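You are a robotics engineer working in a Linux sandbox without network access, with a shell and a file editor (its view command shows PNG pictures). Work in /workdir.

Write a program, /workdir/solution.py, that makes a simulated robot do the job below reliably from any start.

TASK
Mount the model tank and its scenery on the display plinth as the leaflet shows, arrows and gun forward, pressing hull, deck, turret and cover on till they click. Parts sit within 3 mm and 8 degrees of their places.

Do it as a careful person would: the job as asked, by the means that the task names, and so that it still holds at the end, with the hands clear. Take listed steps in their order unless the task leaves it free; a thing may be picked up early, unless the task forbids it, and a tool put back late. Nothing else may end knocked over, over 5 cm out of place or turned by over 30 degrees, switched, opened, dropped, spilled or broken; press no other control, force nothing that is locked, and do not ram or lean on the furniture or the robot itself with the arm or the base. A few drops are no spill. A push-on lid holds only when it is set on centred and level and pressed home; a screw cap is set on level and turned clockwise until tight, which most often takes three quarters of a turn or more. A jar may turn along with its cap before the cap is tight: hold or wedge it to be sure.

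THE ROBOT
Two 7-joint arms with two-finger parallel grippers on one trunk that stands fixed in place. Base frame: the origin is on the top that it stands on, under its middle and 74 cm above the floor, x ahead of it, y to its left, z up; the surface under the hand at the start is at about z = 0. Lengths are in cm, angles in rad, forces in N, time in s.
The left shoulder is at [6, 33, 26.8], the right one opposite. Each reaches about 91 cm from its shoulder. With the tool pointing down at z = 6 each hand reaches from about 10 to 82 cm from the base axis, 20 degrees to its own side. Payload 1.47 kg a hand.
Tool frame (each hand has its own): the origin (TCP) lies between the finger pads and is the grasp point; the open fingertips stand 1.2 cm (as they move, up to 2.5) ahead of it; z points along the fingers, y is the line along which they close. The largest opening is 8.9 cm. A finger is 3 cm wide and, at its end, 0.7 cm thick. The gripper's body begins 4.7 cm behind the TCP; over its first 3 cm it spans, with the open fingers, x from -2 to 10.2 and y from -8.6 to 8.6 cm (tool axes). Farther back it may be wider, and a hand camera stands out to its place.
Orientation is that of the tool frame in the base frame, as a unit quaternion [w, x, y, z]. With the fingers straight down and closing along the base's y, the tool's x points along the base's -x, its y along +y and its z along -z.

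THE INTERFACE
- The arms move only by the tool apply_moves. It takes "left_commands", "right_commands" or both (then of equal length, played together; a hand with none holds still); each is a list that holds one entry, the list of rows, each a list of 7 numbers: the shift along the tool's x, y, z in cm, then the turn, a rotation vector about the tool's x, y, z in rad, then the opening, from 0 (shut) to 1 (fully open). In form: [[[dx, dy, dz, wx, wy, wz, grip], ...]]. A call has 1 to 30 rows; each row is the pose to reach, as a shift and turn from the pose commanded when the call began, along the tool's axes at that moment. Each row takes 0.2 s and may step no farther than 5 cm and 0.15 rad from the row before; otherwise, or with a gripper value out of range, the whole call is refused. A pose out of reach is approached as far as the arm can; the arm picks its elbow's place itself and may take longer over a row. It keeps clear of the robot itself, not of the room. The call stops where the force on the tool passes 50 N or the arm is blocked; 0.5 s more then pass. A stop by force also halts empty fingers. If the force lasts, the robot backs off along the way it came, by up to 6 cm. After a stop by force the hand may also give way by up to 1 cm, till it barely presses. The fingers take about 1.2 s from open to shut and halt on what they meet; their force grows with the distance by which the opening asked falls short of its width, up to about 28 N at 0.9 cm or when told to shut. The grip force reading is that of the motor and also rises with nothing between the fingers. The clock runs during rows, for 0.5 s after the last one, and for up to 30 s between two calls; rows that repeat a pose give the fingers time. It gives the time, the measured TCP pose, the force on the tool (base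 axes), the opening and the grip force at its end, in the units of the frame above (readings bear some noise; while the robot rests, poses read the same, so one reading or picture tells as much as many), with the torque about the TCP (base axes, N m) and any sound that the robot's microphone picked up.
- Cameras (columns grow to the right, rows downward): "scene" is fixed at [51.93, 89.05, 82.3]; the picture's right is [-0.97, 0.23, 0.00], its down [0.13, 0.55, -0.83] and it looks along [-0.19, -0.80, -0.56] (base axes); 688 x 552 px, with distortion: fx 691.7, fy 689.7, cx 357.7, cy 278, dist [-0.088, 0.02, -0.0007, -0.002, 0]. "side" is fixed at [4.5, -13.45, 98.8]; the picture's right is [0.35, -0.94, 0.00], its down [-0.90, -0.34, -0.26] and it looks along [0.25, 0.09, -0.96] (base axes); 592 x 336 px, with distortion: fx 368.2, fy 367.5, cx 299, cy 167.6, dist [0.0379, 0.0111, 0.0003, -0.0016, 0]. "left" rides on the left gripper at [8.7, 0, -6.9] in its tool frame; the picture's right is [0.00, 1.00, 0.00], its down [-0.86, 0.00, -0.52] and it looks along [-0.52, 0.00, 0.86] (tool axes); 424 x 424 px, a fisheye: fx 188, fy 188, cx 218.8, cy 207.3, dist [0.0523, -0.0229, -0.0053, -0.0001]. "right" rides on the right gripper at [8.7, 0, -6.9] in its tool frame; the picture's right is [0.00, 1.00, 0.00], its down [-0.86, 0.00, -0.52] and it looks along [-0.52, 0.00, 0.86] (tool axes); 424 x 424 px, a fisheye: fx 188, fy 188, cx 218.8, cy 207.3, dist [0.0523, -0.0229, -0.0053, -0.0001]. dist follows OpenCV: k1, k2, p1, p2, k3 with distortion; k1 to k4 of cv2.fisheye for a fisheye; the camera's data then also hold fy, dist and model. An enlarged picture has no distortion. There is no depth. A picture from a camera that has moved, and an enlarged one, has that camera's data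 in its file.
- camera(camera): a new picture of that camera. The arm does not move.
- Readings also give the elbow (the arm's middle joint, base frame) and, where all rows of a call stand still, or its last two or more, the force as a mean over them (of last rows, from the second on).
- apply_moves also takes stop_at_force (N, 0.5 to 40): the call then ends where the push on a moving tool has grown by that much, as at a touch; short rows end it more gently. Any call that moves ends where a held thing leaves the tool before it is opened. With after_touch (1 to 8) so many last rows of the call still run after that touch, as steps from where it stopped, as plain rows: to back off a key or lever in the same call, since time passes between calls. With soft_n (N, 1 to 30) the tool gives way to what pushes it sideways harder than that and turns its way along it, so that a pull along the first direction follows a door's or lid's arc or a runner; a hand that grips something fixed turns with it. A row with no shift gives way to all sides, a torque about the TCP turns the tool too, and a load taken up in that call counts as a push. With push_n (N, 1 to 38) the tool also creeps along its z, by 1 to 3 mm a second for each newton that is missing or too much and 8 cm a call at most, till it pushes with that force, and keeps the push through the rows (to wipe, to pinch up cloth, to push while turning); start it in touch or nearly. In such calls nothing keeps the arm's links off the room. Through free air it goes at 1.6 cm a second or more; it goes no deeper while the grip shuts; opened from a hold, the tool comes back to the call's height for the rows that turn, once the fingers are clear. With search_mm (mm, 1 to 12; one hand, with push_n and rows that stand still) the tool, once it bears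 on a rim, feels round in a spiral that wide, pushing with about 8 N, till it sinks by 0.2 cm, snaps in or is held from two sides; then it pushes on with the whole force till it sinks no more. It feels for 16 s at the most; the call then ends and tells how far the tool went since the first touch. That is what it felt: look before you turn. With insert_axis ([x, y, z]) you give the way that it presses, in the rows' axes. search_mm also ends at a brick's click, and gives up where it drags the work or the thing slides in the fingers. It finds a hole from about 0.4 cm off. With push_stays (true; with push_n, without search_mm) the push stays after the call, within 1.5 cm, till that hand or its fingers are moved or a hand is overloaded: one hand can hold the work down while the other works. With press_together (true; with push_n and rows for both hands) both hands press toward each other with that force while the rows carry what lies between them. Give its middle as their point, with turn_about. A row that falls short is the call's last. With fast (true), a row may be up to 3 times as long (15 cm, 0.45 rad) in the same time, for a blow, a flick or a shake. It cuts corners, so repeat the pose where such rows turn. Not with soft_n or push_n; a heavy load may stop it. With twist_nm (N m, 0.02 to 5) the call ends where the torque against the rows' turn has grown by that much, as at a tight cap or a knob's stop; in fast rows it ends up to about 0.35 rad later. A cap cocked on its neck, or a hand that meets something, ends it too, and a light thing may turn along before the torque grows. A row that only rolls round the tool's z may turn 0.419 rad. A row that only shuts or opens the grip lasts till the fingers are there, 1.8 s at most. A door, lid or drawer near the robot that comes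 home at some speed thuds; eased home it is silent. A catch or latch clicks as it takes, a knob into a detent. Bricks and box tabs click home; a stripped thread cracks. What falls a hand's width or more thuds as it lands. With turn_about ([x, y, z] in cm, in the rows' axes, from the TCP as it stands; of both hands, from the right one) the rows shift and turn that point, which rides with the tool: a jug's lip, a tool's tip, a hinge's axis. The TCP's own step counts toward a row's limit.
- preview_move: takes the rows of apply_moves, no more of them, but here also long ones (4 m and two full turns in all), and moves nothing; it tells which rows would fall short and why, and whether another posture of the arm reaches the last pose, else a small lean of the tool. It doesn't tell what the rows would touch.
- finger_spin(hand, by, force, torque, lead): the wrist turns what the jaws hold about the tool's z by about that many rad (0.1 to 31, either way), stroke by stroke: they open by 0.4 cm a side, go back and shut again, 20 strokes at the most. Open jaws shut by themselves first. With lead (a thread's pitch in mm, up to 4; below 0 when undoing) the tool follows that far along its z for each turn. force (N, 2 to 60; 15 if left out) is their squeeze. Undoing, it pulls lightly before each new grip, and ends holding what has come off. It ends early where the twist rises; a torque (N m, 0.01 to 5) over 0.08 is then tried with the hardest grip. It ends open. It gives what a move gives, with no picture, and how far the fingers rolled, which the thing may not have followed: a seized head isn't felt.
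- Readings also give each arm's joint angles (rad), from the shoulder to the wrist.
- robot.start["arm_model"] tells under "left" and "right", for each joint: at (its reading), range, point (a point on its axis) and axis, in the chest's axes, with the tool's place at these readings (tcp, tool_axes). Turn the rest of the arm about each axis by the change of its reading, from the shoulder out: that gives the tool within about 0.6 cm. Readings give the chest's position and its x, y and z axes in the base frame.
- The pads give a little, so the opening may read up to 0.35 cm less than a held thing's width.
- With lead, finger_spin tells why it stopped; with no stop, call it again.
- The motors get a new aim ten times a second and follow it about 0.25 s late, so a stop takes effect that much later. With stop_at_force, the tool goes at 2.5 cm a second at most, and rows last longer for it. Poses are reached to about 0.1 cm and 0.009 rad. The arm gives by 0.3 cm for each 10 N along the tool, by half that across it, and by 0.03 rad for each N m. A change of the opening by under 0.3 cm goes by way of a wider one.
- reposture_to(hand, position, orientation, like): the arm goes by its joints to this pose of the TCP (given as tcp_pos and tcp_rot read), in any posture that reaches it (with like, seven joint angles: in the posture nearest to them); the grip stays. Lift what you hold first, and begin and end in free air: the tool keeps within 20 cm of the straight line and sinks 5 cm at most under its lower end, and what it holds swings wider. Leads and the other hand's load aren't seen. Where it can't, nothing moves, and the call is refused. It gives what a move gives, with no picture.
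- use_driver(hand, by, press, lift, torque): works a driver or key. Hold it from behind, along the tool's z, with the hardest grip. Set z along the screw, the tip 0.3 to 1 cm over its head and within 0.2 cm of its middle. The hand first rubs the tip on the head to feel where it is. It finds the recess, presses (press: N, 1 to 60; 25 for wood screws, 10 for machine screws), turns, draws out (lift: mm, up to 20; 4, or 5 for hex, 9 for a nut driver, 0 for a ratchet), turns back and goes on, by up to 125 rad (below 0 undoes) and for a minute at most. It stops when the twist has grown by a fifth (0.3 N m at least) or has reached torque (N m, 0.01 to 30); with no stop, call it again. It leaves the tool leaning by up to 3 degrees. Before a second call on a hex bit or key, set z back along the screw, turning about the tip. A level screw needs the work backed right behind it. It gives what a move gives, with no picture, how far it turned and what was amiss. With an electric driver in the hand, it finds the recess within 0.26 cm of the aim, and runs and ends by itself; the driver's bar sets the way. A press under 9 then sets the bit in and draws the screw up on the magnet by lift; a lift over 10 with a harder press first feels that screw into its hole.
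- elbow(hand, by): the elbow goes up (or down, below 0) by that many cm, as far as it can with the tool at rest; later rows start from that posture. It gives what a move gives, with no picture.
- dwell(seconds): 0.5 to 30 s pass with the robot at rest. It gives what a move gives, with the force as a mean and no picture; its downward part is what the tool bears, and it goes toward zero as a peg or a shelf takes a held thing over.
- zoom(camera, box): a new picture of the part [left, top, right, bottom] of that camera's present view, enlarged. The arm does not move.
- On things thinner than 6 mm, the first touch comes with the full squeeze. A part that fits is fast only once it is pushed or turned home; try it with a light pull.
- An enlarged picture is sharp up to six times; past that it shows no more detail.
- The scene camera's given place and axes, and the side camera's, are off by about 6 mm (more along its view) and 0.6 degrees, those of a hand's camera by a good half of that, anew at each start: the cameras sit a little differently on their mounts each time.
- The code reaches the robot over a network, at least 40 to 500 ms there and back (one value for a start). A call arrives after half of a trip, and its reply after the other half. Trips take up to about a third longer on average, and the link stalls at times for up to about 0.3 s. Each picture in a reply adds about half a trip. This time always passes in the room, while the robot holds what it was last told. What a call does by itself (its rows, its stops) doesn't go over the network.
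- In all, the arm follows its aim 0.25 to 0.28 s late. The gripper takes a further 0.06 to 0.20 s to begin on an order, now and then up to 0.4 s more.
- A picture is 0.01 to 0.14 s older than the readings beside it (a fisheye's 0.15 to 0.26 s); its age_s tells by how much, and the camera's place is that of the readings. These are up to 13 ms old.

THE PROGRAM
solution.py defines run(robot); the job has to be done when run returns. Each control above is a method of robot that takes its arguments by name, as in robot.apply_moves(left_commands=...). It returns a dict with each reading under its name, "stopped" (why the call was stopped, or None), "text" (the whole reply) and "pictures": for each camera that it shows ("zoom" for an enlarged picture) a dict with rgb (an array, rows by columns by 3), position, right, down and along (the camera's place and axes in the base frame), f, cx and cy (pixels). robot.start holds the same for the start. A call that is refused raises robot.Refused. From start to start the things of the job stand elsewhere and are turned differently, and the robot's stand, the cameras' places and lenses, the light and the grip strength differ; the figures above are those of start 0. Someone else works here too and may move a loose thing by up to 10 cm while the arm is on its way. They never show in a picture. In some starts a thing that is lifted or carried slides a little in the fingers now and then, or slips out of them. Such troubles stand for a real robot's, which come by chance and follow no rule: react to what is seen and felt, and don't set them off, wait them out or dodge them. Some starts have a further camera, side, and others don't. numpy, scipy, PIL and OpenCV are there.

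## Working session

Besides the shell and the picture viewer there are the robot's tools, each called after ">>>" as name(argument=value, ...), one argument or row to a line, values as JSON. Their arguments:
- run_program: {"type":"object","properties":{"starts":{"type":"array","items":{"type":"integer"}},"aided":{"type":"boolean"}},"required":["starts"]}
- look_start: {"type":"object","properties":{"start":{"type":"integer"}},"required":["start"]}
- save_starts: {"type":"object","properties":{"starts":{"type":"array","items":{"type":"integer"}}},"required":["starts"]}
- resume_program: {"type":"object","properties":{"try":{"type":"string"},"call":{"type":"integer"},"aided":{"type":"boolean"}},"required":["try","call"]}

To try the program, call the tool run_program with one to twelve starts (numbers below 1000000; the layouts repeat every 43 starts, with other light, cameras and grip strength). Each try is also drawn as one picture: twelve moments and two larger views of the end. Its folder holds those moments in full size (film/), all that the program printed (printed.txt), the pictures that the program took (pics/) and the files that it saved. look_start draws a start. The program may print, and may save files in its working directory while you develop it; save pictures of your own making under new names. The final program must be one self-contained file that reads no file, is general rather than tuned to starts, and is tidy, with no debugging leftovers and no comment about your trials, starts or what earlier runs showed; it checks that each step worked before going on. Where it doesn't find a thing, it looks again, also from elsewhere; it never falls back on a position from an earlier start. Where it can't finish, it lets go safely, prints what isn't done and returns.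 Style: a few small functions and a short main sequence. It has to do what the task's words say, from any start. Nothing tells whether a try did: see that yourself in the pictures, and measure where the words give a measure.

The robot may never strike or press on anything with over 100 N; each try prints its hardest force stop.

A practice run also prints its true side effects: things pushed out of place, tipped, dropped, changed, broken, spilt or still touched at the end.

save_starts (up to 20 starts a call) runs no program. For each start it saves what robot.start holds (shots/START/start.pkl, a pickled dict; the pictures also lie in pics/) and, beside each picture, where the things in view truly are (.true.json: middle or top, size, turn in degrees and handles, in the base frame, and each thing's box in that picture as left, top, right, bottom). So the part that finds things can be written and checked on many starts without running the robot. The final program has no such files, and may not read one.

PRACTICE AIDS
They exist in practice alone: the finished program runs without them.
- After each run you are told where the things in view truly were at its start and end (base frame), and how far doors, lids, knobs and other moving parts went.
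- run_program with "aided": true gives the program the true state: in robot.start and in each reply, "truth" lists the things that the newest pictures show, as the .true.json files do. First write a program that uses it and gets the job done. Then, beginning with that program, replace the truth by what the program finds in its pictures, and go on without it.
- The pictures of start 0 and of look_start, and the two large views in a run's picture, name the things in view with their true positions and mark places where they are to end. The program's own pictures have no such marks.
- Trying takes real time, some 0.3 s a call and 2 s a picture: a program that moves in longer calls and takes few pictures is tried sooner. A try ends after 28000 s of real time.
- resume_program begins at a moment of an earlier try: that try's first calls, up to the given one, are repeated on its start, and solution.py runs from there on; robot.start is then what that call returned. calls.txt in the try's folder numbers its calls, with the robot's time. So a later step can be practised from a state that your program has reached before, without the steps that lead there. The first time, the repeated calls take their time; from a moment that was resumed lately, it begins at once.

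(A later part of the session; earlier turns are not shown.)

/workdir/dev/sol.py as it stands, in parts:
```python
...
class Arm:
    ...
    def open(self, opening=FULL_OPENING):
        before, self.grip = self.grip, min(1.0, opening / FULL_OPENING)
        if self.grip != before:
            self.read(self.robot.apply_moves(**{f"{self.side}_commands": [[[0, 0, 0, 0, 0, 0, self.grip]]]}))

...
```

>>> run_program(
  starts=[1073,1074,1075,1076,1077,1078,1079,1080,1081,1082,1083,1110],
)

```text
start 1073: the program ran to its end; ended at 726 s after 353 calls; force stops 0; side effects: none; picture: runs/078_start1073/film.png
truly, at the start (base frame, cm): display plinth middle [17.2, 1.5, 1.2], turned 7.0 degrees; miniature brick wall middle [41.9, -26.5, 1.2], turned 109.0 degrees; name plate middle [29.2, -24.0, 1.0], turned 129.0 degrees; miniature fir tree middle [25.9, -31.4, 2.1], turned 76.0 degrees; miniature oil drums middle [9.2, -19.3, 0.9], turned 142.0 degrees; tracked lower hull middle [35.8, -5.4, 0.9], turned -48.0 degrees; model deck middle [16.4, -15.1, 0.5], turned -101.0 degrees; model turret middle [31.3, -37.8, 0.7], turned 170.0 degrees; clear display cover middle [22.9, 17.5, 2.9], turned -156.0 degrees; toy tank carton middle [62.0, 24.1, 15.0], turned -92.0 degrees; display case leaflet middle [57.7, -14.8, 13.3], turned -91.0 degrees; toy tank carton middle [62.0, 24.5, 5.0], turned -89.0 degrees
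truly, at the end (base frame, cm): display plinth middle [17.5, 1.4, 1.2], turned 8.0 degrees; miniature brick wall middle [10.1, 2.1, 2.5], turned 8.0 degrees; name plate middle [10.9, -1.3, 2.3], turned -172.0 degrees; miniature fir tree middle [25.3, 3.9, 3.4], turned -127.0 degrees; miniature oil drums middle [25.5, 1.3, 2.2], turned 8.0 degrees; tracked lower hull middle [18.3, 1.5, 2.7], turned 8.0 degrees; model deck middle [18.2, 1.5, 3.8], turned 8.0 degrees; model turret middle [15.2, 1.1, 4.6], turned 8.0 degrees; clear display cover middle [17.5, 1.4, 3.9], turned 8.0 degrees; toy tank leaflet middle [58.9, 60.5, 13.3], turned -90.0 degrees; toy tank carton middle [62.0, 24.1, 15.0], turned -92.0 degrees
Setback: the wall slipped out of the fingers.
Setback: the cover slipped out of the fingers.
All parts are mounted.

start 1074: the program ran to its end; ended at 730 s after 371 calls; force stops 0; side effects: none; picture: runs/078_start1074/film.png
truly, at the start (base frame, cm): display plinth middle [28.1, -47.6, 1.2], turned -92.0 degrees; miniature brick wall middle [20.1, -36.8, 1.2], turned 104.0 degrees; name plate middle [49.7, -57.3, 1.0], turned -38.0 degrees; miniature fir tree middle [36.1, -47.3, 2.1], turned -91.0 degrees; miniature oil drums middle [36.4, -51.9, 0.9], turned -115.0 degrees; tracked lower hull middle [8.3, -63.7, 0.9], turned 125.0 degrees; model deck middle [19.5, -53.8, 0.5], turned -71.0 degrees; model turret middle [42.6, -66.2, 0.7], turned -86.0 degrees; clear display cover middle [41.9, -24.4, 2.9], turned -94.0 degrees; toy tank carton middle [67.0, -10.9, 15.0], turned -92.0 degrees; commander figure middle [45.0, 6.0, 1.7], turned -90.0 degrees; turret roof middle [36.5, 5.1, 0.8], turned -84.0 degrees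; toy tank carton middle [67.0, -10.5, 5.0], turned -89.0 degrees; toy turret middle [27.0, 5.1, 1.0], turned -95.0 degrees; toy tank leaflet middle [63.9, 25.5, 13.3], turned -90.0 degrees; toy tank chassis middle [28.5, 22.5, 3.0], turned -90.0 degrees
truly, at the end (base frame, cm): display plinth middle [28.2, -48.0, 1.2], turned -92.0 degrees; miniature brick wall middle [30.1, -40.9, 2.5], turned 88.0 degrees; name plate middle [26.6, -41.1, 2.3], turned -92.0 degrees; miniature fir tree middle [29.3, -56.2, 3.4], turned -18.0 degrees; miniature oil drums middle [26.7, -56.0, 2.2], turned -91.0 degrees; tracked lower hull middle [28.2, -48.8, 2.7], turned -92.0 degrees; model deck middle [28.2, -48.8, 3.8], turned -92.0 degrees; model turret middle [28.3, -45.8, 4.6], turned -92.0 degrees; clear display cover middle [28.2, -48.0, 3.9], turned 88.0 degrees
Setback: the tree slipped out of the fingers.
Setback: the hull did not show at the expected place.
All parts are mounted.

start 1075: the program ran to its end; ended at 726 s after 298 calls; force stops 0; side effects: none; picture: runs/078_start1075/film.png
truly, at the start (base frame, cm): display plinth middle [29.6, -13.4, 1.2], turned -180.0 degrees; miniature brick wall middle [33.8, 7.0, 1.2], turned -139.0 degrees; name plate middle [43.3, -4.5, 1.0], turned -153.0 degrees; miniature fir tree middle [48.4, -7.3, 2.1], turned 88.0 degrees; miniature oil drums middle [19.9, -2.7, 0.9], turned -32.0 degrees; tracked lower hull middle [8.2, -18.5, 0.9], turned 90.0 degrees; model deck middle [22.2, -27.9, 0.5], turned -56.0 degrees; model turret middle [43.6, -27.7, 0.7], turned 40.0 degrees; clear display cover middle [18.4, 11.4, 2.9], turned -53.0 degrees; display case leaflet middle [64.5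, -8.6, 13.3], turned -89.0 degrees; toy tank carton middle [67.0, 29.1, 15.0], turned -92.0 degrees; toy tank carton middle [67.0, 29.5, 5.0], turned -89.0 degrees
truly, at the end (base frame, cm): display plinth middle [29.7, -13.6, 1.2], turned -180.0 degrees; miniature brick wall middle [36.9, -15.3, 2.5], turned 180.0 degrees; name plate middle [36.6, -11.8, 2.3], turned 0.0 degrees; miniature fir tree middle [21.6, -14.9, 3.4], turned 17.0 degrees; miniature oil drums middle [21.7, -12.3, 2.2], turned -180.0 degrees; tracked lower hull middle [28.9, -13.6, 2.7], turned -180.0 degrees; model deck middle [28.9, -13.6, 3.8], turned -180.0 degrees; model turret middle [32.0, -13.5, 4.6], turned -179.0 degrees; clear display cover middle [29.7, -13.6, 3.9], turned -180.0 degrees; toy tank carton middle [67.0, 29.1, 15.0], turned -92.0 degrees; commander figure middle [45.0, 46.0, 1.7], turned -90.0 degrees
All parts are mounted.

start 1076: the program ran to its end; ended at 525 s after 264 calls; force stops 0; side effects: none; picture: runs/078_start1076/film.png
truly, at the start (base frame, cm): display plinth middle [15.2, -11.3, 1.2], turned 155.0 degrees; miniature brick wall middle [42.4, -27.4, 1.2], turned -60.0 degrees; name plate middle [46.4, -36.4, 1.0], turned -130.0 degrees; miniature fir tree middle [29.2, -8.9, 2.1], turned 65.0 degrees; miniature oil drums middle [30.8, -1.8, 0.9], turned 91.0 degrees; tracked lower hull middle [24.6, -32.4, 0.9], turned 32.0 degrees; model deck middle [37.1, -25.6, 0.5], turned 87.0 degrees; model turret middle [42.8, -13.0, 0.7], turned -113.0 degrees; clear display cover middle [29.2, 21.3, 2.9], turned 143.0 degrees; display case leaflet middle [62.4, -10.9, 13.3], turned -92.0 degrees; toy tank carton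 middle [67.0, 29.1, 15.0], turned -92.0 degrees; toy tank carton middle [67.0, 29.5, 5.0], turned -89.0 degrees
truly, at the end (base frame, cm): display plinth middle [15.6, -11.5, 1.2], turned 154.0 degrees; miniature brick wall middle [21.4, -16.2, 2.5], turned -26.0 degrees; name plate middle [22.6, -12.9, 2.3], turned -26.0 degrees; miniature fir tree middle [7.8, -9.2, 3.4], turned 99.0 degrees; miniature oil drums middle [9.0, -6.9, 2.2], turned -26.0 degrees; tracked lower hull middle [14.9, -11.2, 2.7], turned 154.0 degrees; model deck middle [14.9, -11.2, 3.8], turned 154.0 degrees; model turret middle [17.7, -12.5, 4.6], turned 154.0 degrees; clear display cover middle [15.6, -11.5, 3.9], turned 154.0 degrees; toy tank carton middle [67.0, 29.1, 15.0], turned -92.0 degrees; commander figure middle [45.0, 46.0, 1.7], turned -90.0 degrees
All parts are mounted.

start 1077: the program ran to its end; ended at 612 s after 285 calls; force stops 0; side effects: none; picture: runs/078_start1077/film.png
truly, at the start (base frame, cm): display plinth middle [19.4, -0.6, 1.2], turned -179.0 degrees; miniature brick wall middle [10.5, -21.1, 1.2], turned 31.0 degrees; name plate middle [42.6, -13.5, 1.0], turned 53.0 degrees; miniature fir tree middle [50.0, -14.1, 2.1], turned 50.0 degrees; miniature oil drums middle [37.1, -14.3, 0.9], turned -108.0 degrees; tracked lower hull middle [22.8, -22.6, 0.9], turned 94.0 degrees; model deck middle [37.5, -22.7, 0.5], turned -86.0 degrees; model turret middle [28.6, -11.7, 0.7], turned -30.0 degrees; clear display cover middle [30.8, 21.2, 2.9], turned -67.0 degrees; toy tank carton middle [67.0, 29.1, 15.0], turned -92.0 degrees; display case leaflet middle [64.7, -13.3, 13.3], turned -90.0 degrees; toy tank carton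 middle [67.0, 29.5, 5.0], turned -89.0 degrees; commander figure middle [45.0, 46.0, 1.7], turned -90.0 degrees; turret roof middle [36.6, 45.1, 0.8], turned -84.0 degrees
truly, at the end (base frame, cm): display plinth middle [19.6, -0.7, 1.2], turned -180.0 degrees; miniature brick wall middle [26.8, -2.3, 2.5], turned 0.0 degrees; name plate middle [26.5, 1.2, 2.3], turned 0.0 degrees; miniature fir tree middle [11.5, -2.0, 3.4], turned 64.0 degrees; miniature oil drums middle [11.6, 0.6, 2.2], turned -180.0 degrees; tracked lower hull middle [18.8, -0.7, 2.7], turned -179.0 degrees; model deck middle [18.8, -0.7, 3.8], turned -179.0 degrees; model turret middle [21.8, -0.7, 4.6], turned -180.0 degrees; clear display cover middle [19.6, -0.7, 3.9], turned -180.0 degrees; toy tank carton middle [67.0, 29.1, 15.0], turned -92.0 degrees; commander figure middle [45.0, 46.0, 1.7], turned -90.0 degrees
Setback: the deck did not show at the expected place.
All parts are mounted.

start 1078: the program ran to its end; ended at 595 s after 308 calls; force stops 0; side effects: none; picture: runs/078_start1078/film.png
truly, at the start (base frame, cm): display plinth middle [18.0, -11.3, 1.2], turned 54.0 degrees; miniature brick wall middle [40.2, -36.6, 1.2], turned 9.0 degrees; name plate middle [35.9, 14.4, 1.0], turned 114.0 degrees; miniature fir tree middle [34.3, -3.7, 2.1], turned 149.0 degrees; miniature oil drums middle [36.3, -30.4, 0.9], turned 63.0 degrees; tracked lower hull middle [20.2, -29.2, 0.9], turned -102.0 degrees; model deck middle [32.9, -13.5, 0.5], turned 120.0 degrees; model turret middle [44.3, -18.9, 0.7], turned 92.0 degrees; clear display cover middle [19.4, 18.0, 2.9], turned 86.0 degrees; display case leaflet middle [58.3, -7.1,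 13.3], turned -92.0 degrees; toy tank carton middle [62.0, 29.1, 15.0], turned -92.0 degrees; toy tank carton middle [62.0, 29.5, 5.0], turned -89.0 degrees
truly, at the end (base frame, cm): display plinth middle [18.1, -11.5, 1.2], turned 53.0 degrees; miniature brick wall middle [12.5, -16.2, 2.5], turned -127.0 degrees; name plate middle [15.4, -18.1, 2.3], turned 53.0 degrees; miniature fir tree middle [21.9, -4.2, 3.4], turned -97.0 degrees; miniature oil drums middle [24.0, -5.8, 2.2], turned 53.0 degrees; tracked lower hull middle [18.6, -10.8, 2.7], turned 53.0 degrees; model deck middle [18.6, -10.8, 3.8], turned 53.0 degrees; model turret middle [16.8, -13.3, 4.6], turned 53.0 degrees; clear display cover middle [18.1, -11.5, 3.9], turned 53.0 degrees; toy tank carton middle [62.0, 29.1, 15.0], turned -92.0 degrees; toy tank leaflet middle [58.9, 65.5, 13.3], turned -90.0 degrees; commander figure middle [40.0, 46.0, 1.7], turned -90.0 degrees
All parts are mounted.

start 1079: the program ran to its end; ended at 1391 s after 610 calls; force stops 0; side effects: none; picture: runs/078_start1079/film.png
truly, at the start (base frame, cm): display plinth middle [28.6, -8.7, 1.2], turned -86.0 degrees; miniature brick wall middle [25.2, 6.1, 1.2], turned -27.0 degrees; name plate middle [38.8, -9.0, 1.0], turned -17.0 degrees; miniature fir tree middle [20.9, -13.0, 2.1], turned 27.0 degrees; miniature oil drums middle [37.9, 1.6, 0.9], turned 146.0 degrees; tracked lower hull middle [19.3, -23.6, 0.9], turned 176.0 degrees; model deck middle [32.6, -26.7, 0.5], turned 171.0 degrees; model turret middle [46.2, -12.5, 0.7], turned 91.0 degrees; clear display cover middle [43.1, 19.9, 2.9], turned 5.0 degrees; toy tank carton middle [67.0, 29.1, 15.0], turned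 -92.0 degrees; display case leaflet middle [64.4, -6.5, 13.3], turned -90.0 degrees; toy tank carton middle [67.0, 29.5, 5.0], turned -89.0 degrees; commander figure middle [45.0, 46.0, 1.7], turned -90.0 degrees; turret roof middle [36.6, 45.1, 0.8], turned -84.0 degrees
truly, at the end (base frame, cm): display plinth middle [28.8, -8.7, 1.2], turned -86.0 degrees; miniature brick wall middle [30.0, -1.4, 2.5], turned -86.0 degrees; name plate middle [26.5, -1.9, 2.3], turned 94.0 degrees; miniature fir tree middle [30.7, -16.6, 3.4], turned -30.0 degrees; miniature oil drums middle [28.1, -16.7, 2.2], turned -86.0 degrees; tracked lower hull middle [28.9, -9.5, 2.7], turned -86.0 degrees; model deck middle [28.9, -9.4, 3.8], turned -86.0 degrees; model turret middle [34.5, -7.7, 0.7], turned -106.0 degrees; clear display cover middle [43.1, 19.9, 2.9], turned 5.0 degrees; toy tank carton middle [67.0, 29.1, 15.0], turned -92.0 degrees; commander figure middle [45.0, 46.0, 1.7], turned -90.0 degrees
Setback: the wall slipped out of the fingers.
Setback: the fingers met something on their way down to the wall.
Setback: the deck is held fast.
Setback: the right arm was stopped on its way.
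Setback: the turret slipped out of the fingers.
Not mounted: turret, cover.

start 1080: the program ran to its end; ended at 627 s after 296 calls; force stops 0; side effects: none; picture: runs/078_start1080/film.png
truly, at the start (base frame, cm): display plinth middle [30.7, -9.5, 1.2], turned 40.0 degrees; miniature brick wall middle [39.8, 3.3, 1.2], turned 38.0 degrees; name plate middle [27.6, -28.8, 1.0], turned 94.0 degrees; miniature fir tree middle [46.4, -20.8, 2.1], turned 124.0 degrees; miniature oil drums middle [48.4, 9.1, 0.9], turned 47.0 degrees; tracked lower hull middle [20.4, -25.5, 0.9], turned -75.0 degrees; model deck middle [36.5, -27.7, 0.5], turned -76.0 degrees; model turret middle [47.0, -32.3, 0.7], turned -109.0 degrees; clear display cover middle [27.1, 22.0, 2.9], turned 40.0 degrees; display case leaflet middle [64.0, -12.9, 13.3], turned -92.0 degrees; toy tank carton middle [67.0, 29.1, 15.0], turned -92.0 degrees
truly, at the end (base frame, cm): display plinth middle [30.5, -9.6, 1.2], turned 40.0 degrees; miniature brick wall middle [23.9, -12.9, 2.5], turned 40.0 degrees; name plate middle [26.4, -15.4, 2.3], turned 40.0 degrees; miniature fir tree middle [36.0, -3.4, 3.4], turned 94.0 degrees; miniature oil drums middle [37.5, -5.5, 2.2], turned 40.0 degrees; tracked lower hull middle [31.2, -9.1, 2.7], turned 40.0 degrees; model deck middle [31.2, -9.1, 3.8], turned 40.0 degrees; model turret middle [28.8, -11.0, 4.6], turned 40.0 degrees; clear display cover middle [30.5, -9.6, 3.9], turned 40.0 degrees; toy tank carton middle [67.0, 29.1, 15.0], turned -92.0 degrees; commander figure middle [45.0, 46.0, 1.7], turned -90.0 degrees
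All parts are mounted.

start 1081: the program ran to its end; ended at 517 s after 266 calls; force stops 0; side effects: none; picture: runs/078_start1081/film.png
truly, at the start (base frame, cm): display plinth middle [21.7, -1.9, 1.2], turned 173.0 degrees; miniature brick wall middle [31.1, 6.8, 1.2], turned 12.0 degrees; name plate middle [34.7, -5.8, 1.0], turned -84.0 degrees; miniature fir tree middle [37.1, 10.4, 2.1], turned 75.0 degrees; miniature oil drums middle [45.1, -36.6, 0.9], turned 86.0 degrees; tracked lower hull middle [37.7, -15.6, 0.9], turned 173.0 degrees; model deck middle [37.2, -31.9, 0.5], turned -99.0 degrees; model turret middle [6.6, -13.6, 0.7], turned -20.0 degrees; clear display cover middle [31.0, 19.8, 2.9], turned -174.0 degrees; display case leaflet middle [63.2, -9.7, 13.3], turned -90.0 degrees; toy tank carton middle [67.0, 29.1, 15.0], turned -92.0 degrees; toy tank carton middle [67.0, 29.5, 5.0], turned -89.0 degrees
truly, at the end (base frame, cm): display plinth middle [22.0, -2.0, 1.2], turned 172.0 degrees; miniature brick wall middle [28.9, -4.7, 2.5], turned -8.0 degrees; name plate middle [29.0, -1.2, 2.3], turned 172.0 degrees; miniature fir tree middle [13.8, -2.1, 3.4], turned 103.0 degrees; miniature oil drums middle [14.3, 0.4, 2.2], turned 172.0 degrees; tracked lower hull middle [21.2, -1.9, 2.7], turned 172.0 degrees; model deck middle [21.2, -1.9, 3.8], turned 172.0 degrees; model turret middle [24.2, -2.3, 4.6], turned 173.0 degrees; clear display cover middle [22.0, -2.0, 3.9], turned 172.0 degrees; toy tank carton middle [67.0, 29.1, 15.0], turned -92.0 degrees; commander figure middle [45.0, 46.0, 1.7], turned -90.0 degrees
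All parts are mounted.

start 1082: the program ran to its end; ended at 737 s after 337 calls; force stops 0; side effects: none; picture: runs/078_start1082/film.png
truly, at the start (base frame, cm): display plinth middle [28.7, 26.8, 1.2], turned -43.0 degrees; miniature brick wall middle [48.9, -7.8, 1.2], turned -167.0 degrees; name plate middle [26.8, -7.1, 1.0], turned 36.0 degrees; miniature fir tree middle [17.0, -5.4, 2.1], turned -92.0 degrees; miniature oil drums middle [37.8, -6.6, 0.9], turned -138.0 degrees; tracked lower hull middle [15.6, -18.9, 0.9], turned 127.0 degrees; model deck middle [31.5, -20.6, 0.5], turned -163.0 degrees; model turret middle [47.6, -25.1, 0.7], turned 124.0 degrees; clear display cover middle [37.1, 8.4, 2.9], turned 11.0 degrees; display case leaflet middle [63.8, -5.4, 13.3], turned -91.0 degrees; toy tank carton middle [67.0, 29.1, 15.0], turned -92.0 degrees; turret roof middle [36.6, 45.1, 0.8], turned -84.0 degrees; commander figure middle [45.0, 46.0, 1.7], turned -90.0 degrees; toy tank carton middle [67.0, 29.5, 5.0], turned -89.0 degrees; toy turret middle [27.0, 45.1, 1.0], turned -95.0 degrees
truly, at the end (base frame, cm): display plinth middle [28.9, 26.8, 1.2], turned -42.0 degrees; miniature brick wall middle [24.7, 32.9, 2.5], turned -42.0 degrees; name plate middle [22.6, 30.1, 2.3], turned 138.0 degrees; miniature fir tree middle [35.7, 22.4, 3.4], turned -121.0 degrees; miniature oil drums middle [33.9, 20.5, 2.2], turned -42.0 degrees; tracked lower hull middle [29.5, 26.3, 2.7], turned -42.0 degrees; model deck middle [29.4, 26.3, 3.8], turned -42.0 degrees; model turret middle [27.2, 28.3, 4.6], turned -42.0 degrees; clear display cover middle [28.9, 26.8, 3.9], turned 138.0 degrees; toy tank carton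 middle [67.0, 29.1, 15.0], turned -92.0 degrees; commander figure middle [45.0, 46.0, 1.7], turned -90.0 degrees
Setback: the name plate slipped out of the fingers.
Setback: the drums did not show at the expected place.
All parts are mounted.

start 1083: the program ran to its end; ended at 565 s after 285 calls; force stops 0; side effects: none; picture: runs/078_start1083/film.png
truly, at the start (base frame, cm): display plinth middle [27.2, -6.6, 1.2], turned -97.0 degrees; miniature brick wall middle [45.6, 15.1, 1.2], turned -115.0 degrees; name plate middle [43.7, 5.4, 1.0], turned 83.0 degrees; miniature fir tree middle [34.2, 16.3, 2.1], turned -7.0 degrees; miniature oil drums middle [50.4, 4.9, 0.9], turned 111.0 degrees; tracked lower hull middle [34.4, -22.9, 0.9], turned -15.0 degrees; model deck middle [38.7, -9.1, 0.5], turned 61.0 degrees; model turret middle [39.6, -34.0, 0.7], turned 30.0 degrees; clear display cover middle [30.0, 9.0, 2.9], turned 4.0 degrees; toy tank carton middle [67.0, 29.1, 15.0], turned -92.0 degrees; display case leaflet middle [64.2, -9.9, 13.3], turned -91.0 degrees; toy tank carton middle [67.0, 29.5, 5.0], turned -89.0 degrees; commander figure middle [45.0, 46.0, 1.7], turned -90.0 degrees; turret roof middle [36.6, 45.1, 0.8], turned -84.0 degrees; toy turret middle [27.0, 45.1, 1.0], turned -95.0 degrees
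truly, at the end (base frame, cm): display plinth middle [27.2, -6.3, 1.2], turned -97.0 degrees; miniature brick wall middle [29.7, 0.6, 2.5], turned -97.0 degrees; name plate middle [26.2, 0.8, 2.3], turned 83.0 degrees; miniature fir tree middle [27.5, -14.5, 3.4], turned -106.0 degrees; miniature oil drums middle [24.9, -14.1, 2.2], turned 83.0 degrees; tracked lower hull middle [27.1, -7.1, 2.7], turned -97.0 degrees; model deck middle [27.1, -7.1, 3.8], turned -97.0 degrees; model turret middle [27.4, -4.1, 4.6], turned -97.0 degrees; clear display cover middle [27.2, -6.3, 3.9], turned 83.0 degrees; toy tank carton middle [67.0, 29.1, 15.0], turned -92.0 degrees; commander figure middle [45.0, 46.0, 1.7], turned -90.0 degrees
All parts are mounted.

start 1110: the program ran to its end; ended at 577 s after 267 calls; force stops 0; side effects: none; picture: runs/078_start1110/film.png
truly, at the start (base frame, cm): display plinth middle [20.7, -25.8, 1.2], turned -63.0 degrees; miniature brick wall middle [41.8, -28.7, 1.2], turned -161.0 degrees; name plate middle [46.1, -48.1, 1.0], turned 100.0 degrees; miniature fir tree middle [49.2, -17.8, 2.1], turned -51.0 degrees; miniature oil drums middle [33.3, -30.2, 0.9], turned -153.0 degrees; tracked lower hull middle [17.3, -45.8, 0.9], turned 108.0 degrees; model deck middle [31.2, -49.9, 0.5], turned 77.0 degrees; model turret middle [13.5, -55.3, 0.7], turned 2.0 degrees; clear display cover middle [33.6, -6.9, 2.9], turned -92.0 degrees; toy tank carton middle [67.0, 9.1, 15.0], turned -92.0 degrees; toy tank carton middle [67.0, 9.5, 5.0], turned -89.0 degrees; display case leaflet middle [63.9, -27.5, 13.3], turned -90.0 degrees; commander figure middle [45.0, 26.0, 1.7], turned -90.0 degrees;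 turret roof middle [36.5, 25.1, 0.8], turned -84.0 degrees; toy turret middle [27.0, 25.1, 1.0], turned -95.0 degrees
truly, at the end (base frame, cm): display plinth middle [20.8, -26.1, 1.2], turned -63.0 degrees; miniature brick wall middle [19.1, -18.9, 2.5], turned 117.0 degrees; name plate middle [16.1, -20.7, 2.3], turned 117.0 degrees; miniature fir tree middle [25.6, -32.7, 3.4], turned -170.0 degrees; miniature oil drums middle [23.2, -33.8, 2.2], turned 117.0 degrees; tracked lower hull middle [21.1, -26.8, 2.7], turned -64.0 degrees; model deck middle [21.1, -26.8, 3.8], turned -63.0 degrees; model turret middle [19.8, -24.1, 4.6], turned -63.0 degrees; clear display cover middle [20.8, -26.1, 3.9], turned 117.0 degrees; toy tank leaflet middle [63.9, 45.5, 13.3], turned -90.0 degrees
All parts are mounted.
```

View /workdir/runs/078_start1079/film.png

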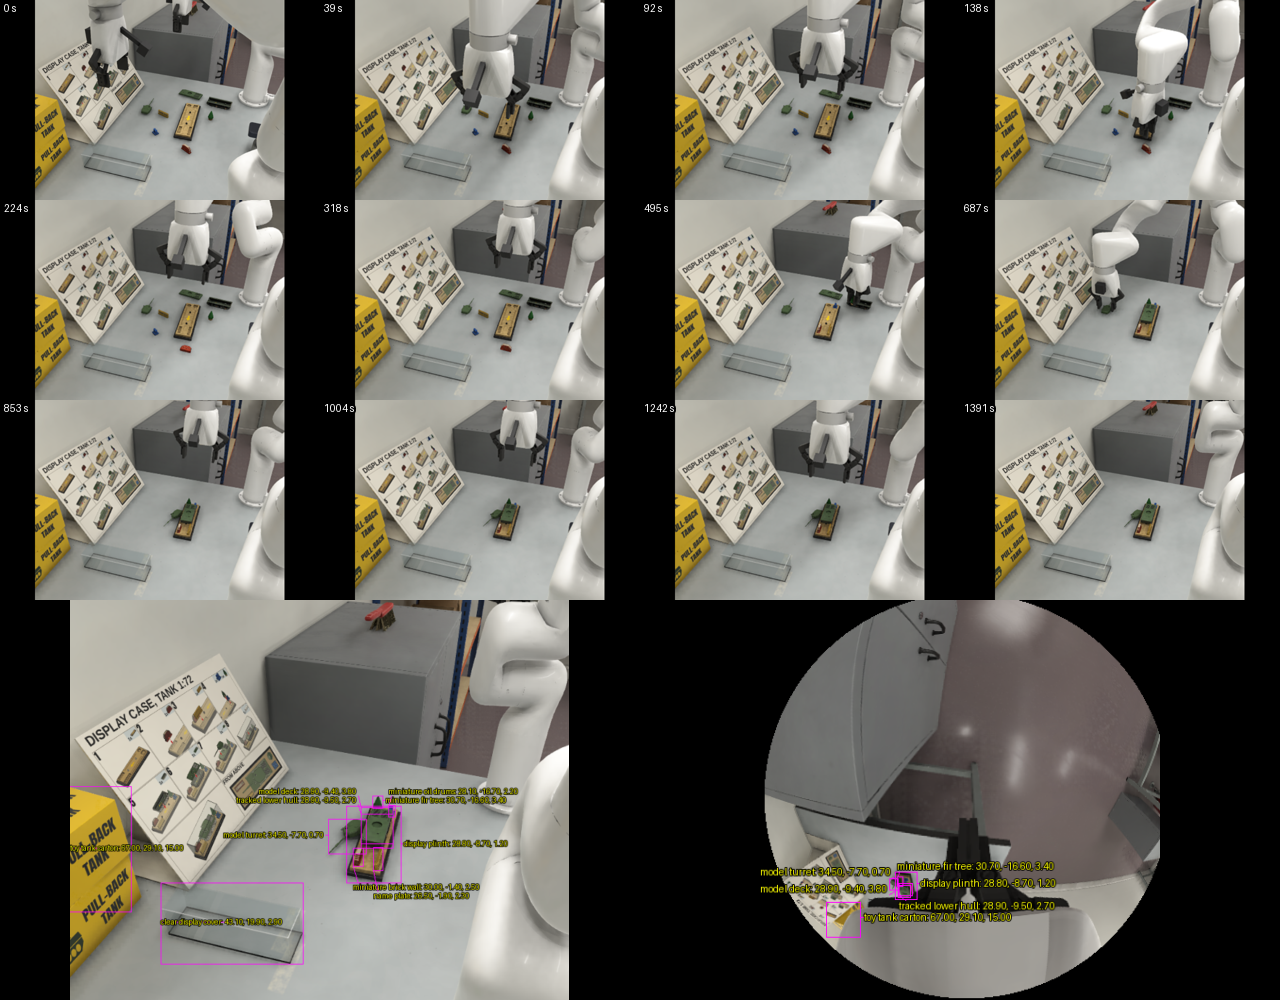

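```bash
cd /workdir/dev; cat seq.py; python3 seq.py 078 1079 330 610 | cut -c1-170 | head -150; ls ../runs/078_start1079/
```

```text
# picture-taking calls of a run, with the hand's pose
from off import *
import json
D=glob.glob('/workdir/runs/%03d_start%s/'%(int(sys.argv[1]),sys.argv[2]))[0]
calls=[l.split() for l in open(D+'calls.txt')]
pics=[f for f in sorted(glob.glob(D+'pics/*.json')) if '000_' not in f and 'true' not in f]
lo,hi=map(int,sys.argv[3:5]); it=iter(pics); line=''; last=0
for c in calls:
    n=int(c[0]); t=float(c[1]); k=c[3]
    if k in('zoom','camera'):
        f=next(it,None)
        if f is None: break
        p=json.load(open(f)); N=np.eye(4); N[:3]=np.transpose([p[q] for q in('right','down','along','position')])
        if lo<=n<=hi: print(line,n,k,f.split('/')[-1][:3],hand_pose(N@inv(MOUNT)).round(1).tolist())
        line=''
    else: line+='%s%.1f '%('' if k=='apply_moves' else k[:3],t-last)
    last=t
1.5 2.6 4.8 1.3 2.3 4.6 1.5 1.0 1.6 1.0 pre0.1 6.6 1.4  342 zoom 389 [46.3, -10.0, 9.7, -1.6, -0.0]
1.4 3.5  345 zoom 393 [46.1, -9.7, 3.4, -1.5, -0.0]
2.0 1.2 1.3 1.6 2.0 5.9 1.2 1.0 1.2 1.6 3.2  357 camera 405 [26.9, -9.7, 27.0, 1.6, 0.0]
3.1  359 zoom 407 [26.9, -6.5, 26.9, 1.6, 0.0]
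2.6  361 zoom 409 [26.9, -21.7, 26.9, 1.6, 0.0]
8.4  363 zoom 412 [27.0, -19.4, 27.0, 1.6, 0.0]
 364 zoom 413 [27.0, -19.4, 27.0, 1.6, 0.0]
 365 zoom 414 [27.0, -19.4, 27.0, 1.6, 0.0]
 366 zoom 415 [27.0, -19.4, 27.0, 1.6, 0.0]
 367 zoom 416 [27.0, -19.4, 27.0, 1.6, 0.0]
2.6  369 zoom 418 [26.9, -4.4, 26.9, 1.6, -0.0]
 370 zoom 419 [26.9, -4.4, 26.9, 1.6, -0.0]
3.8 pre0.1 3.6 6.6  375 zoom 424 [34.7, -10.4, 10.2, 0.8, 0.2]
1.3 3.2 2.2 4.6 2.0 1.9 4.4  383 camera 432 [27.0, -2.6, 26.8, 1.6, -0.0]
3.2  385 zoom 435 [27.0, 2.7, 26.9, 1.6, 0.0]
2.6  387 zoom 437 [26.8, -10.3, 26.9, 1.6, 0.0]
9.5 pre0.1 4.8 6.6  392 zoom 442 [35.0, -10.9, 10.2, 0.0, 0.2]
1.4 3.2 2.5 4.6 2.0 2.0 5.6  400 camera 451 [27.0, -17.8, 26.7, 1.6, 0.0]
3.1  402 zoom 453 [27.2, -27.2, 27.1, 1.6, 0.0]
3.8  404 zoom 455 [27.1, -3.5, 26.8, 1.6, -0.0]
8.0 pre0.1 2.4 6.5  409 zoom 460 [34.0, -9.9, 10.2, 1.6, 0.2]
1.4 3.2 2.2 4.7 1.9 2.0 3.2  417 camera 469 [26.9, -9.9, 26.9, 1.6, 0.0]
3.1  419 zoom 471 [27.0, -6.1, 27.0, 1.6, 0.0]
2.6  421 zoom 473 [27.1, -21.0, 27.0, 1.6, -0.0]
8.7 pre0.1 6.0 6.6  426 zoom 478 [34.6, -11.5, 10.0, -0.8, 0.2]
1.4 3.2 1.9 4.5 2.0 2.0 6.6 0.8  435 camera 488 [27.0, -2.7, 27.0, 1.6, 0.0]
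3.2  437 zoom 490 [27.1, 2.9, 27.0, 1.6, -0.0]
2.6  439 zoom 492 [27.1, -10.0, 26.8, 1.6, -0.0]
8.6 pre0.1 6.6 1.2 6.6  445 zoom 498 [34.0, -11.8, 10.1, -1.6, 0.2]
1.6 3.2 1.7 4.6 1.9 2.0 6.7 2.0  454 camera 508 [27.1, -17.7, 27.1, 1.6, 0.0]
3.2  456 zoom 510 [26.8, -27.3, 27.0, 1.6, -0.0]
3.9  458 zoom 512 [27.2, -3.4, 27.1, 1.6, 0.0]
10.3 pre0.1 2.4 6.5  463 zoom 517 [34.0, -11.2, 10.3, 1.6, -0.4]
1.4 3.2 2.0 4.6 2.0 2.2 3.2  471 camera 525 [27.0, -9.4, 26.7, 1.6, 0.0]
3.3  473 zoom 528 [26.8, -6.4, 27.5, 1.6, 0.0]
2.6  475 zoom 530 [26.7, -21.1, 27.1, 1.6, -0.0]
10.4 pre0.0 3.6 6.5  480 zoom 535 [34.1, -10.8, 10.2, 2.4, -0.4]
1.4 3.2 2.2 4.6 2.0 2.0 4.4  488 camera 543 [26.9, -24.8, 26.8, 1.6, -0.0]
3.1  490 zoom 545 [26.8, -10.6, 27.2, 1.6, -0.0]
2.6  492 zoom 547 [27.2, 3.1, 26.9, 1.6, 0.0]
7.8 pre0.1 4.8 6.5  497 zoom 553 [34.3, -10.7, 10.1, 3.1, -0.4]
1.4 3.2 2.1 4.6 2.0 2.0 5.6  505 camera 561 [27.0, -17.7, 26.8, 1.6, -0.0]
3.1  507 zoom 563 [26.8, -27.3, 27.0, 1.6, -0.0]
3.9  509 zoom 565 [26.8, -3.0, 27.0, 1.6, -0.0]
12.5 pre0.1 6.7 1.2 6.5  515 zoom 572 [30.8, -9.2, 10.0, 2.9, 0.0]
pre0.2 3.8  518 zoom 575 [37.6, -7.1, 14.0, -1.9, -0.0]
pre0.2 3.8  521 zoom 578 [28.2, -8.0, 10.0, -1.1, 0.0]
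pre0.1 3.8  524 zoom 581 [22.9, -15.4, 14.0, -0.3, 0.0]
pre0.2 2.6  527 zoom 584 [26.8, 0.1, 14.0, -0.3, -0.0]
pre0.1 4.0  530 zoom 587 [28.1, -10.8, 9.9, 1.2, 0.0]
2.2 pre0.1 5.0  534 zoom 591 [34.5, -11.2, 10.0, -0.8, 0.2]
1.4 3.2 2.0 4.5 2.0 5.6 6.2  542 camera 600 [26.8, -9.7, 27.0, 1.6, -0.0]
3.1  544 zoom 602 [27.3, -6.0, 27.0, 1.6, 0.0]
2.7  546 zoom 604 [27.0, -20.9, 26.9, 1.6, 0.0]
13.8 pre0.1 4.8 6.7  551 zoom 609 [34.9, -10.4, 9.9, -0.0, 0.2]
1.4 3.2 2.2 4.6 1.9 5.6 6.3  559 camera 617 [27.1, -24.8, 27.3, 1.6, 0.0]
3.2  561 zoom 619 [27.0, -10.2, 26.9, 1.6, -0.0]
2.7  563 zoom 622 [26.9, 2.9, 26.7, 1.6, 0.0]
9.8 pre0.1 6.6 1.2 6.5  569 zoom 628 [34.0, -10.3, 10.2, -1.6, -0.4]
1.4 3.1 1.5 4.6 2.0 2.0 6.6 2.0  578 camera 637 [27.0, -17.8, 27.0, 1.6, 0.0]
3.1  580 zoom 639 [27.0, -27.0, 27.1, 1.6, 0.0]
3.9  582 zoom 641 [26.9, -3.1, 26.9, 1.6, 0.0]
12.9 pre0.1 4.8 6.6  587 zoom 647 [34.4, -10.1, 10.3, 0.8, 0.2]
1.4 3.2 1.9 4.6 2.0 5.6 6.2  595 camera 655 [27.2, -9.8, 27.1, 1.6, 0.0]
3.1  597 zoom 657 [26.8, -6.1, 27.0, 1.6, 0.0]
2.6  599 zoom 659 [26.9, -21.1, 26.9, 1.6, 0.0]
7.9 pre0.1 3.6 6.6  604 zoom 664 [34.4, -9.8, 10.1, 0.8, 0.2]
calls.txt
film
film.png
pics
printed.txt
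solution.py
```

```bash
cd /workdir/dev; cat res.py; cat drop.py; sed -n 372,382p ../runs/078_start1079/calls.txt | cut -c1-300; cat tile.py; ls ../runs/078_start1079/pics | sed -n '/^42/p;/^43[0-2]/p'
```

```text
_survey = Job.survey
def survey(self):
    kit = self.kit
    self.kit = [p for p in kit if p.clicks and p.name != "hull" or p is self.plinth]
    _survey(self)
    self.kit = kit
    for p in self.parts[:4]:
        p.known, p.lost, p.pose = True, False, self.plinth.pose @ frame(*p.seat)
        self.note_mounted(p, frame(*p.seat))
    self.unsure = False
    h = self.parts[4]
    h.known, h.lost, h.pose = True, True, frame(56.2, -33.1)
    self.places.append(h.pose[:2, 3])
    self.look_out(0)
Job.survey = survey
_play = Arm.play
def play(self, poses, **limits):
    stopped = _play(self, poses, **limits)
    print(self.side, np.round(self.pose, 1), limits, stopped, self.load and self.load.name)
    return stopped
Arm.play = play
_run = run
def run(robot):
    robot.start.update(robot.apply_moves(right_commands=[[[0,0,0,0,0,0,1.0]]]))
    robot.start["pictures"] = {s: robot.camera(camera=s)["pictures"][s] for s in ("left", "right")}
    _run(robot)

# deliberate drops (practice only)
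import random
RNG=random.Random(); DROPPED=set()
_insert=Job.insert
def insert(job,part,seat):
    arm=job.arm
    if LAY[0] not in DROPS: return _insert(job,part,seat)
    if not DROPPED: RNG.seed(str(job.robot.start['right_tcp_pos'])+str(job.robot.start['left_force'])); DROPPED.update({p.name for p in job.kit}-set(VICTIMS(RNG)))
    if part.name not in DROPPED:
        DROPPED.add(part.name)
        R=arm.route(arm.pose,above(arm.unwound(hand_pose(job.plinth.pose@seat@inv(arm.hold))),arm.shape()),arm.shape())
        k=RNG.choice(KS); poses=[arm.pose]
        for g in R[:k]:
            ch=g-poses[-1]; c=int(max(norm(ch[:3])/4,norm(ch[3:])/.13))+1; poses.extend(np.linspace(poses[-1],g,c+1)[1:])
        if len(poses)>8: arm.move(*poses[1:-7]); poses=poses[-8:]
        rows=arm.rows(poses[1:]+poses[-1:]*2)
        for r in list(rows.values())[0][0][-5:]: r[6]=min(1,(arm.opening+1.5)/8.9)
        arm.read(arm.robot.apply_moves(**rows)); arm.track(poses[-1]); arm.open(0); log('DROP',part.name,k); arm.move(arm.pose)
    return _insert(job,part,seat)
Job.insert=insert
372 731.7 s preview_move
373 735.3 s apply_moves
374 741.9 s apply_moves
375 742.0 s zoom
376 743.3 s apply_moves
377 746.5 s apply_moves
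378 748.7 s apply_moves
379 753.3 s apply_moves
380 755.3 s apply_moves
381 757.2 s apply_moves
382 761.6 s apply_moves
import sys,cv2,numpy as np
# usage: tile.py out cols scale rot180 files...
out,cols,sc,r=sys.argv[1],int(sys.argv[2]),float(sys.argv[3]),int(sys.argv[4])
ims=[]
for f in sys.argv[5:]:
    im=cv2.imread(f)
    if r: im=im[::-1,::-1].copy()
    im=cv2.resize(im,None,fx=sc,fy=sc,interpolation=cv2.INTER_CUBIC if sc>1 else cv2.INTER_AREA)
    cv2.putText(im,'/'.join(f.split('/')[-3:]).replace('pics/','')[-30:],(3,12),0,0.42,(0,255,255),1)
    ims.append(im)
h=max(i.shape[0] for i in ims); w=max(i.shape[1] for i in ims)
ims=[cv2.copyMakeBorder(i,0,h-i.shape[0],0,w-i.shape[1],0) for i in ims]
while len(ims)%cols: ims.append(np.zeros_like(ims[0]))
cv2.imwrite(out,np.vstack([np.hstack(ims[i:i+cols]) for i in range(0,len(ims),cols)]))
424_zoom.json
424_zoom.png
432_right.json
432_right.png
```

```bash
cd /workdir/dev; python3 -c "
from PIL import Image
import glob
fs=[glob.glob('../runs/078_start1079/pics/%d_*.png'%n)[0] for n in (407,424,442,460,478,664)]
W=Image.new('RGB',(1500,1000))
for i,f in enumerate(fs):
    im=Image.open(f); im.thumbnail((500,500)); W.paste(im,(i%3*500,i//3*500))
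W.save('t.png')"; grep -h DRAGGED ../runs/*/log.txt | wc -l; grep -B3 DRAGGED ../runs/*/log.txt | cut -c1-220 | tail -80
```

```text
72
--
../runs/048_start8/log.txt-[83] MOVED clear display cover [31.6, 10.1, 17.8] -134.0 -> [31.5, 10.2, 16.9] -134.0 30
../runs/048_start8/log.txt-[83]    touch -0.29 [-0.2, -0.4, -0.6] 0 ('off', [-17.2, 2.22, 8.3, -37.0], 'tilt', 30)
../runs/048_start8/log.txt-[84] MOVED clear display cover [31.5, 10.2, 16.9] -134.0 -> [25.9, 12.4, 13.8] -134.0 30
../runs/048_start8/log.txt:[85] DRAGGED [24.71  8.25  9.9 ] ([25.9, 12.4, 13.9], -134.0, 30, [6.3, 21.4])
--
../runs/048_start8/log.txt-[139]    touch 1.49 [-0.3, 0.5, -0.2] 0 ('off', [-14.61, -5.72, -1.0, -38.0], 'tilt', 90)
../runs/048_start8/log.txt-[140] MOVED clear display cover [23.3, 8.6, 2.9] -135.0 -> [20.9, 11.5, 3.7] -135.0 110
../runs/048_start8/log.txt-[141] MOVED clear display cover [20.9, 11.5, 3.7] -135.0 -> [22.4, 10.0, 2.9] -135.0 90
../runs/048_start8/log.txt:[141] DRAGGED [21.17 10.84  2.9 ] ([22.4, 10.0, 2.9], -135.0, 90, [0.0, 5.8])
--
../runs/051_start185/log.txt-[210]    touch 0.45 [0.0, 0.6, -0.5] 0 ('off', [5.6, 28.19, -1.8, 178.0], 'tilt', 0)
../runs/051_start185/log.txt-[211] MOVED tracked lower hull [6.1, -23.8, 0.9] -15.0 -> [4.1, -19.3, 1.3] -22.0 8
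../runs/051_start185/log.txt-[212] MOVED tracked lower hull [4.1, -19.3, 1.3] -22.0 -> [4.1, -19.4, 0.9] -22.0 0
../runs/051_start185/log.txt:[212] DRAGGED [  4.58 -18.26   0.  ] ([4.1, -19.4, 0.9], -22.0, 0, [0.0, 1.8])
--
../runs/051_start208/log.txt-[189] measure hull 0.91 fit moved 0.07 ('err', [-0.0, 0.03, 0.0, -0.3])
../runs/051_start208/log.txt-[192]    touch 0.67 [-1.1, -0.5, 0.0] 0 ('off', [-5.93, -29.0, -1.8, -95.0], 'tilt', 0)
../runs/051_start208/log.txt-[193] MOVED tracked lower hull [20.9, -31.5, 0.9] -79.0 -> [25.4, -32.9, 0.9] -77.0 0
../runs/051_start208/log.txt:[194] DRAGGED [ 26.3  -34.03   0.  ] ([25.4, -32.9, 0.9], -77.0, 0, [0.0, 1.8])
--
../runs/055_start1003/log.txt-[86] measure wall 0.85 fit moved 0.11 ([27.44, -20.74, -0.0, 147.01], 'lying', ([27.4, -20.6, 0.4], 57.0, 95, [-0.1, 1.0]))
../runs/055_start1003/log.txt-[89]    touch 0.39 [-0.6, -0.1, 0.9] 0 ('off', [0.34, 7.13, -1.3, -117.0], 'tilt', 95)
../runs/055_start1003/log.txt-[90] MOVED miniature brick wall [27.4, -20.6, 0.4] 57.0 -> [32.7, -20.3, 0.5] 56.0 90
../runs/055_start1003/log.txt:[91] DRAGGED [ 34.28 -21.28   0.54] ([32.6, -20.3, 0.4], 56.0, 95, [-0.1, 1.0])
--
../runs/055_start1011/log.txt-[237] measure tree 0.90 fit moved 0.15 ([33.06, 12.36, 0.0, 8.67], 'lying', ([34.1, 12.5, 0.8], -92.0, 99, [-0.9, 2.5]))
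../runs/055_start1011/log.txt-[240]    touch 1.33 [-0.4, -0.1, -0.5] 0 ('off', [-23.07, 6.63, -1.3, -8.0], 'tilt', 99)
../runs/055_start1011/log.txt-[241] MOVED miniature fir tree [34.1, 12.4, 0.8] -93.0 -> [34.2, 12.1, 0.8] -115.0 99
../runs/055_start1011/log.txt:[242] DRAGGED [34.61  6.58  1.16] ([34.2, 12.1, 0.8], -115.0, 99, [-0.7, 2.3])
--
../runs/055_start1011/log.txt-[289] measure tree 0.85 fit moved 0.12 ([33.11, 11.8, 0.0, 12.38], 'lying', ([34.2, 12.1, 0.8], -115.0, 99, [-0.7, 2.3]))
../runs/055_start1011/log.txt-[292]    touch 1.23 [-0.5, 0.2, 0.2] 0 ('off', [-22.76, 6.71, -1.3, -30.0], 'tilt', 99)
../runs/055_start1011/log.txt-[293] MOVED miniature fir tree [34.2, 12.1, 0.8] -115.0 -> [34.4, 11.5, 0.8] 119.0 99
../runs/055_start1011/log.txt:[294] DRAGGED [34.73  6.14  1.16] ([34.4, 11.5, 0.8], 119.0, 99, [-0.9, 2.5])
--
../runs/055_start1011/log.txt-[340] measure tree 0.91 fit moved 0.24 ([33.34, 11.09, 0.0, 15.96], 'lying', ([34.4, 11.5, 0.8], 119.0, 99, [-0.9, 2.5]))
../runs/055_start1011/log.txt-[343]    touch 1.33 [0.1, 0.1, 0.4] 0 ('off', [-22.15, 6.76, -1.3, -156.0], 'tilt', 98)
../runs/055_start1011/log.txt-[344] MOVED miniature fir tree [34.3, 11.5, 0.8] 119.0 -> [34.4, 11.2, 0.8] 114.0 99
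../runs/055_start1011/log.txt:[345] DRAGGED [34.88  5.14  1.16] ([34.4, 11.2, 0.8], 114.0, 99, [-0.9, 2.5])
--
../runs/055_start1011/log.txt-[369] measure tree 0.89 fit moved 0.20 ([33.47, 10.93, 0.0, 17.94], 'lying', ([34.4, 11.2, 0.8], 114.0, 99, [-0.9, 2.5]))
../runs/055_start1011/log.txt-[372]    touch 1.35 [0.2, 0.3, 1.0] 0 ('off', [-21.84, 6.83, -1.3, -161.0], 'tilt', 98)
../runs/055_start1011/log.txt-[373] MOVED miniature fir tree [34.4, 11.2, 0.8] 114.0 -> [34.6, 10.9, 0.8] 111.0 99
../runs/055_start1011/log.txt:[374] DRAGGED [35.01  4.9   1.16] ([34.6, 10.9, 0.8], 111.0, 99, [-0.7, 2.3])
--
../runs/055_start1011/log.txt-[387]    touch 1.25 [0.0, -0.1, 0.6] 0 ('off', [-21.53, 7.0, -1.3, -163.0], 'tilt', 99)
../runs/055_start1011/log.txt-[388] MOVED miniature fir tree [34.6, 10.9, 0.8] 112.0 -> [34.7, 10.6, 0.8] 111.0 99
../runs/055_start1011/log.txt-[388] MOVED clear display cover [29.8, 23.0, 2.9] 116.0 -> [30.3, 22.2, 2.9] 115.0 0
../runs/055_start1011/log.txt:[389] DRAGGED [35.15  4.6   1.16] ([34.7, 10.6, 0.8], 111.0, 99, [-0.7, 2.3])
--
../runs/055_start1011/log.txt-[458] choose 40 ('right', [34.61, 10.84, 4.67, 1.57, 0.21], [36.91, 5.3, 4.67, 1.57, 0.21], np.float64(8.4))
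../runs/055_start1011/log.txt-[460] measure tree 0.93 fit moved 0.18 ([33.77, 10.15, 0.0, 22.31], 'lying', ([34.7, 10.6, 0.8], 111.0, 99, [-0.7, 2.3]))
../runs/055_start1011/log.txt-[463]    touch 1.28 [0.0, -0.6, 0.0] 0 ('off', [-21.22, 7.08, -1.3, -164.0], 'tilt', 99)
../runs/055_start1011/log.txt:[465] DRAGGED [35.33  4.18  1.16] ([34.7, 10.6, 0.8], 111.0, 99, [-0.7, 2.3])
--
../runs/055_start1011/log.txt-[473] choose 40 ('right', [35.3, 9.23, 4.67, -0.79, 0.21], [37.6, 3.69, 4.67, -0.79, 0.21], np.float64(8.5))
../runs/055_start1011/log.txt-[476] measure tree 0.79 fit moved 0.18 ([33.66, 10.18, -0.0, 23.11], 'lying', ([34.7, 10.6, 0.8], 111.0, 99, [-0.7, 2.3]))
../runs/055_start1011/log.txt-[479]    touch 1.14 [0.6, -1.1, 1.2] 0 ('off', [-21.23, 6.98, -1.3, -164.0], 'tilt', 99)
../runs/055_start1011/log.txt:[481] DRAGGED [35.33  4.21  1.16] ([34.7, 10.6, 0.8], 111.0, 99, [-0.7, 2.3])
--
../runs/055_start1011/log.txt-[528] measure tree 0.96 fit moved 0.13 ([33.77, 10.2, 0.0, 22.97], 'lying', ([34.7, 10.6, 0.8], 111.0, 99, [-0.7, 2.3]))
../runs/055_start1011/log.txt-[531]    touch 1.25 [0.1, -0.8, 0.8] 0 ('off', [-21.22, 7.08, -1.3, -164.0], 'tilt', 99)
../runs/055_start1011/log.txt-[532] MOVED miniature fir tree [34.7, 10.6, 0.8] 111.0 -> [34.7, 10.3, 0.8] 105.0 99
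../runs/055_start1011/log.txt:[533] DRAGGED [35.19  4.16  1.16] ([34.7, 10.3, 0.8], 105.0, 99, [-0.9, 2.5])
--
../runs/055_start1011/log.txt-[543] measure tree 0.87 fit moved 0.17 ([33.71, 9.85, 0.0, 20.41], 'lying', ([34.7, 10.3, 0.8], 105.0, 99, [-0.9, 2.5]))
../runs/055_start1011/log.txt-[546]    touch 1.15 [0.1, -0.4, 0.9] 0 ('off', [-20.92, 7.05, -1.3, -170.0], 'tilt', 99)
../runs/055_start1011/log.txt-[547] MOVED miniature fir tree [34.7, 10.3, 0.8] 105.0 -> [34.7, 9.9, 0.8] 96.0 99
../runs/055_start1011/log.txt:[548] DRAGGED [35.34  4.01  1.16] ([34.7, 9.9, 0.8], 96.0, 99, [-0.9, 2.5])
--
../runs/055_start1011/log.txt-[558] measure tree 0.82 fit moved 0.28 ([33.77, 9.6, 0.0, 18.01], 'lying', ([34.7, 9.9, 0.8], 96.0, 99, [-0.9, 2.5]))
../runs/055_start1011/log.txt-[561]    touch 1.34 [-0.3, -0.4, 1.2] 0 ('off', [-20.52, 7.01, -1.3, -179.0], 'tilt', 99)
../runs/055_start1011/log.txt-[562] MOVED miniature fir tree [34.7, 9.9, 0.8] 96.0 -> [35.9, 7.2, 0.8] -82.0 101
../runs/055_start1011/log.txt:[563] DRAGGED [35.3   3.69  1.16] ([35.9, 7.2, 0.8], -79.0, 99, [-0.9, 2.5])
--
../runs/077_start4/log.txt-[257] measure hull 0.93 fit moved 0.07 ('err', [-0.14, 0.04, 0.0, 0.35])
../runs/077_start4/log.txt-[260]    touch 0.57 [0.5, -0.4, 0.2] 0 ('off', [17.76, -14.46, -1.8, -99.0], 'tilt', 0)
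../runs/077_start4/log.txt-[261] MOVED tracked lower hull [16.0, -28.2, 0.9] 176.0 -> [19.9, -25.1, 0.9] -174.0 0
../runs/077_start4/log.txt:[262] DRAGGED [ 20.25 -24.08   0.  ] ([19.9, -25.1, 0.9], -174.0, 0, [0.0, 1.8])
```

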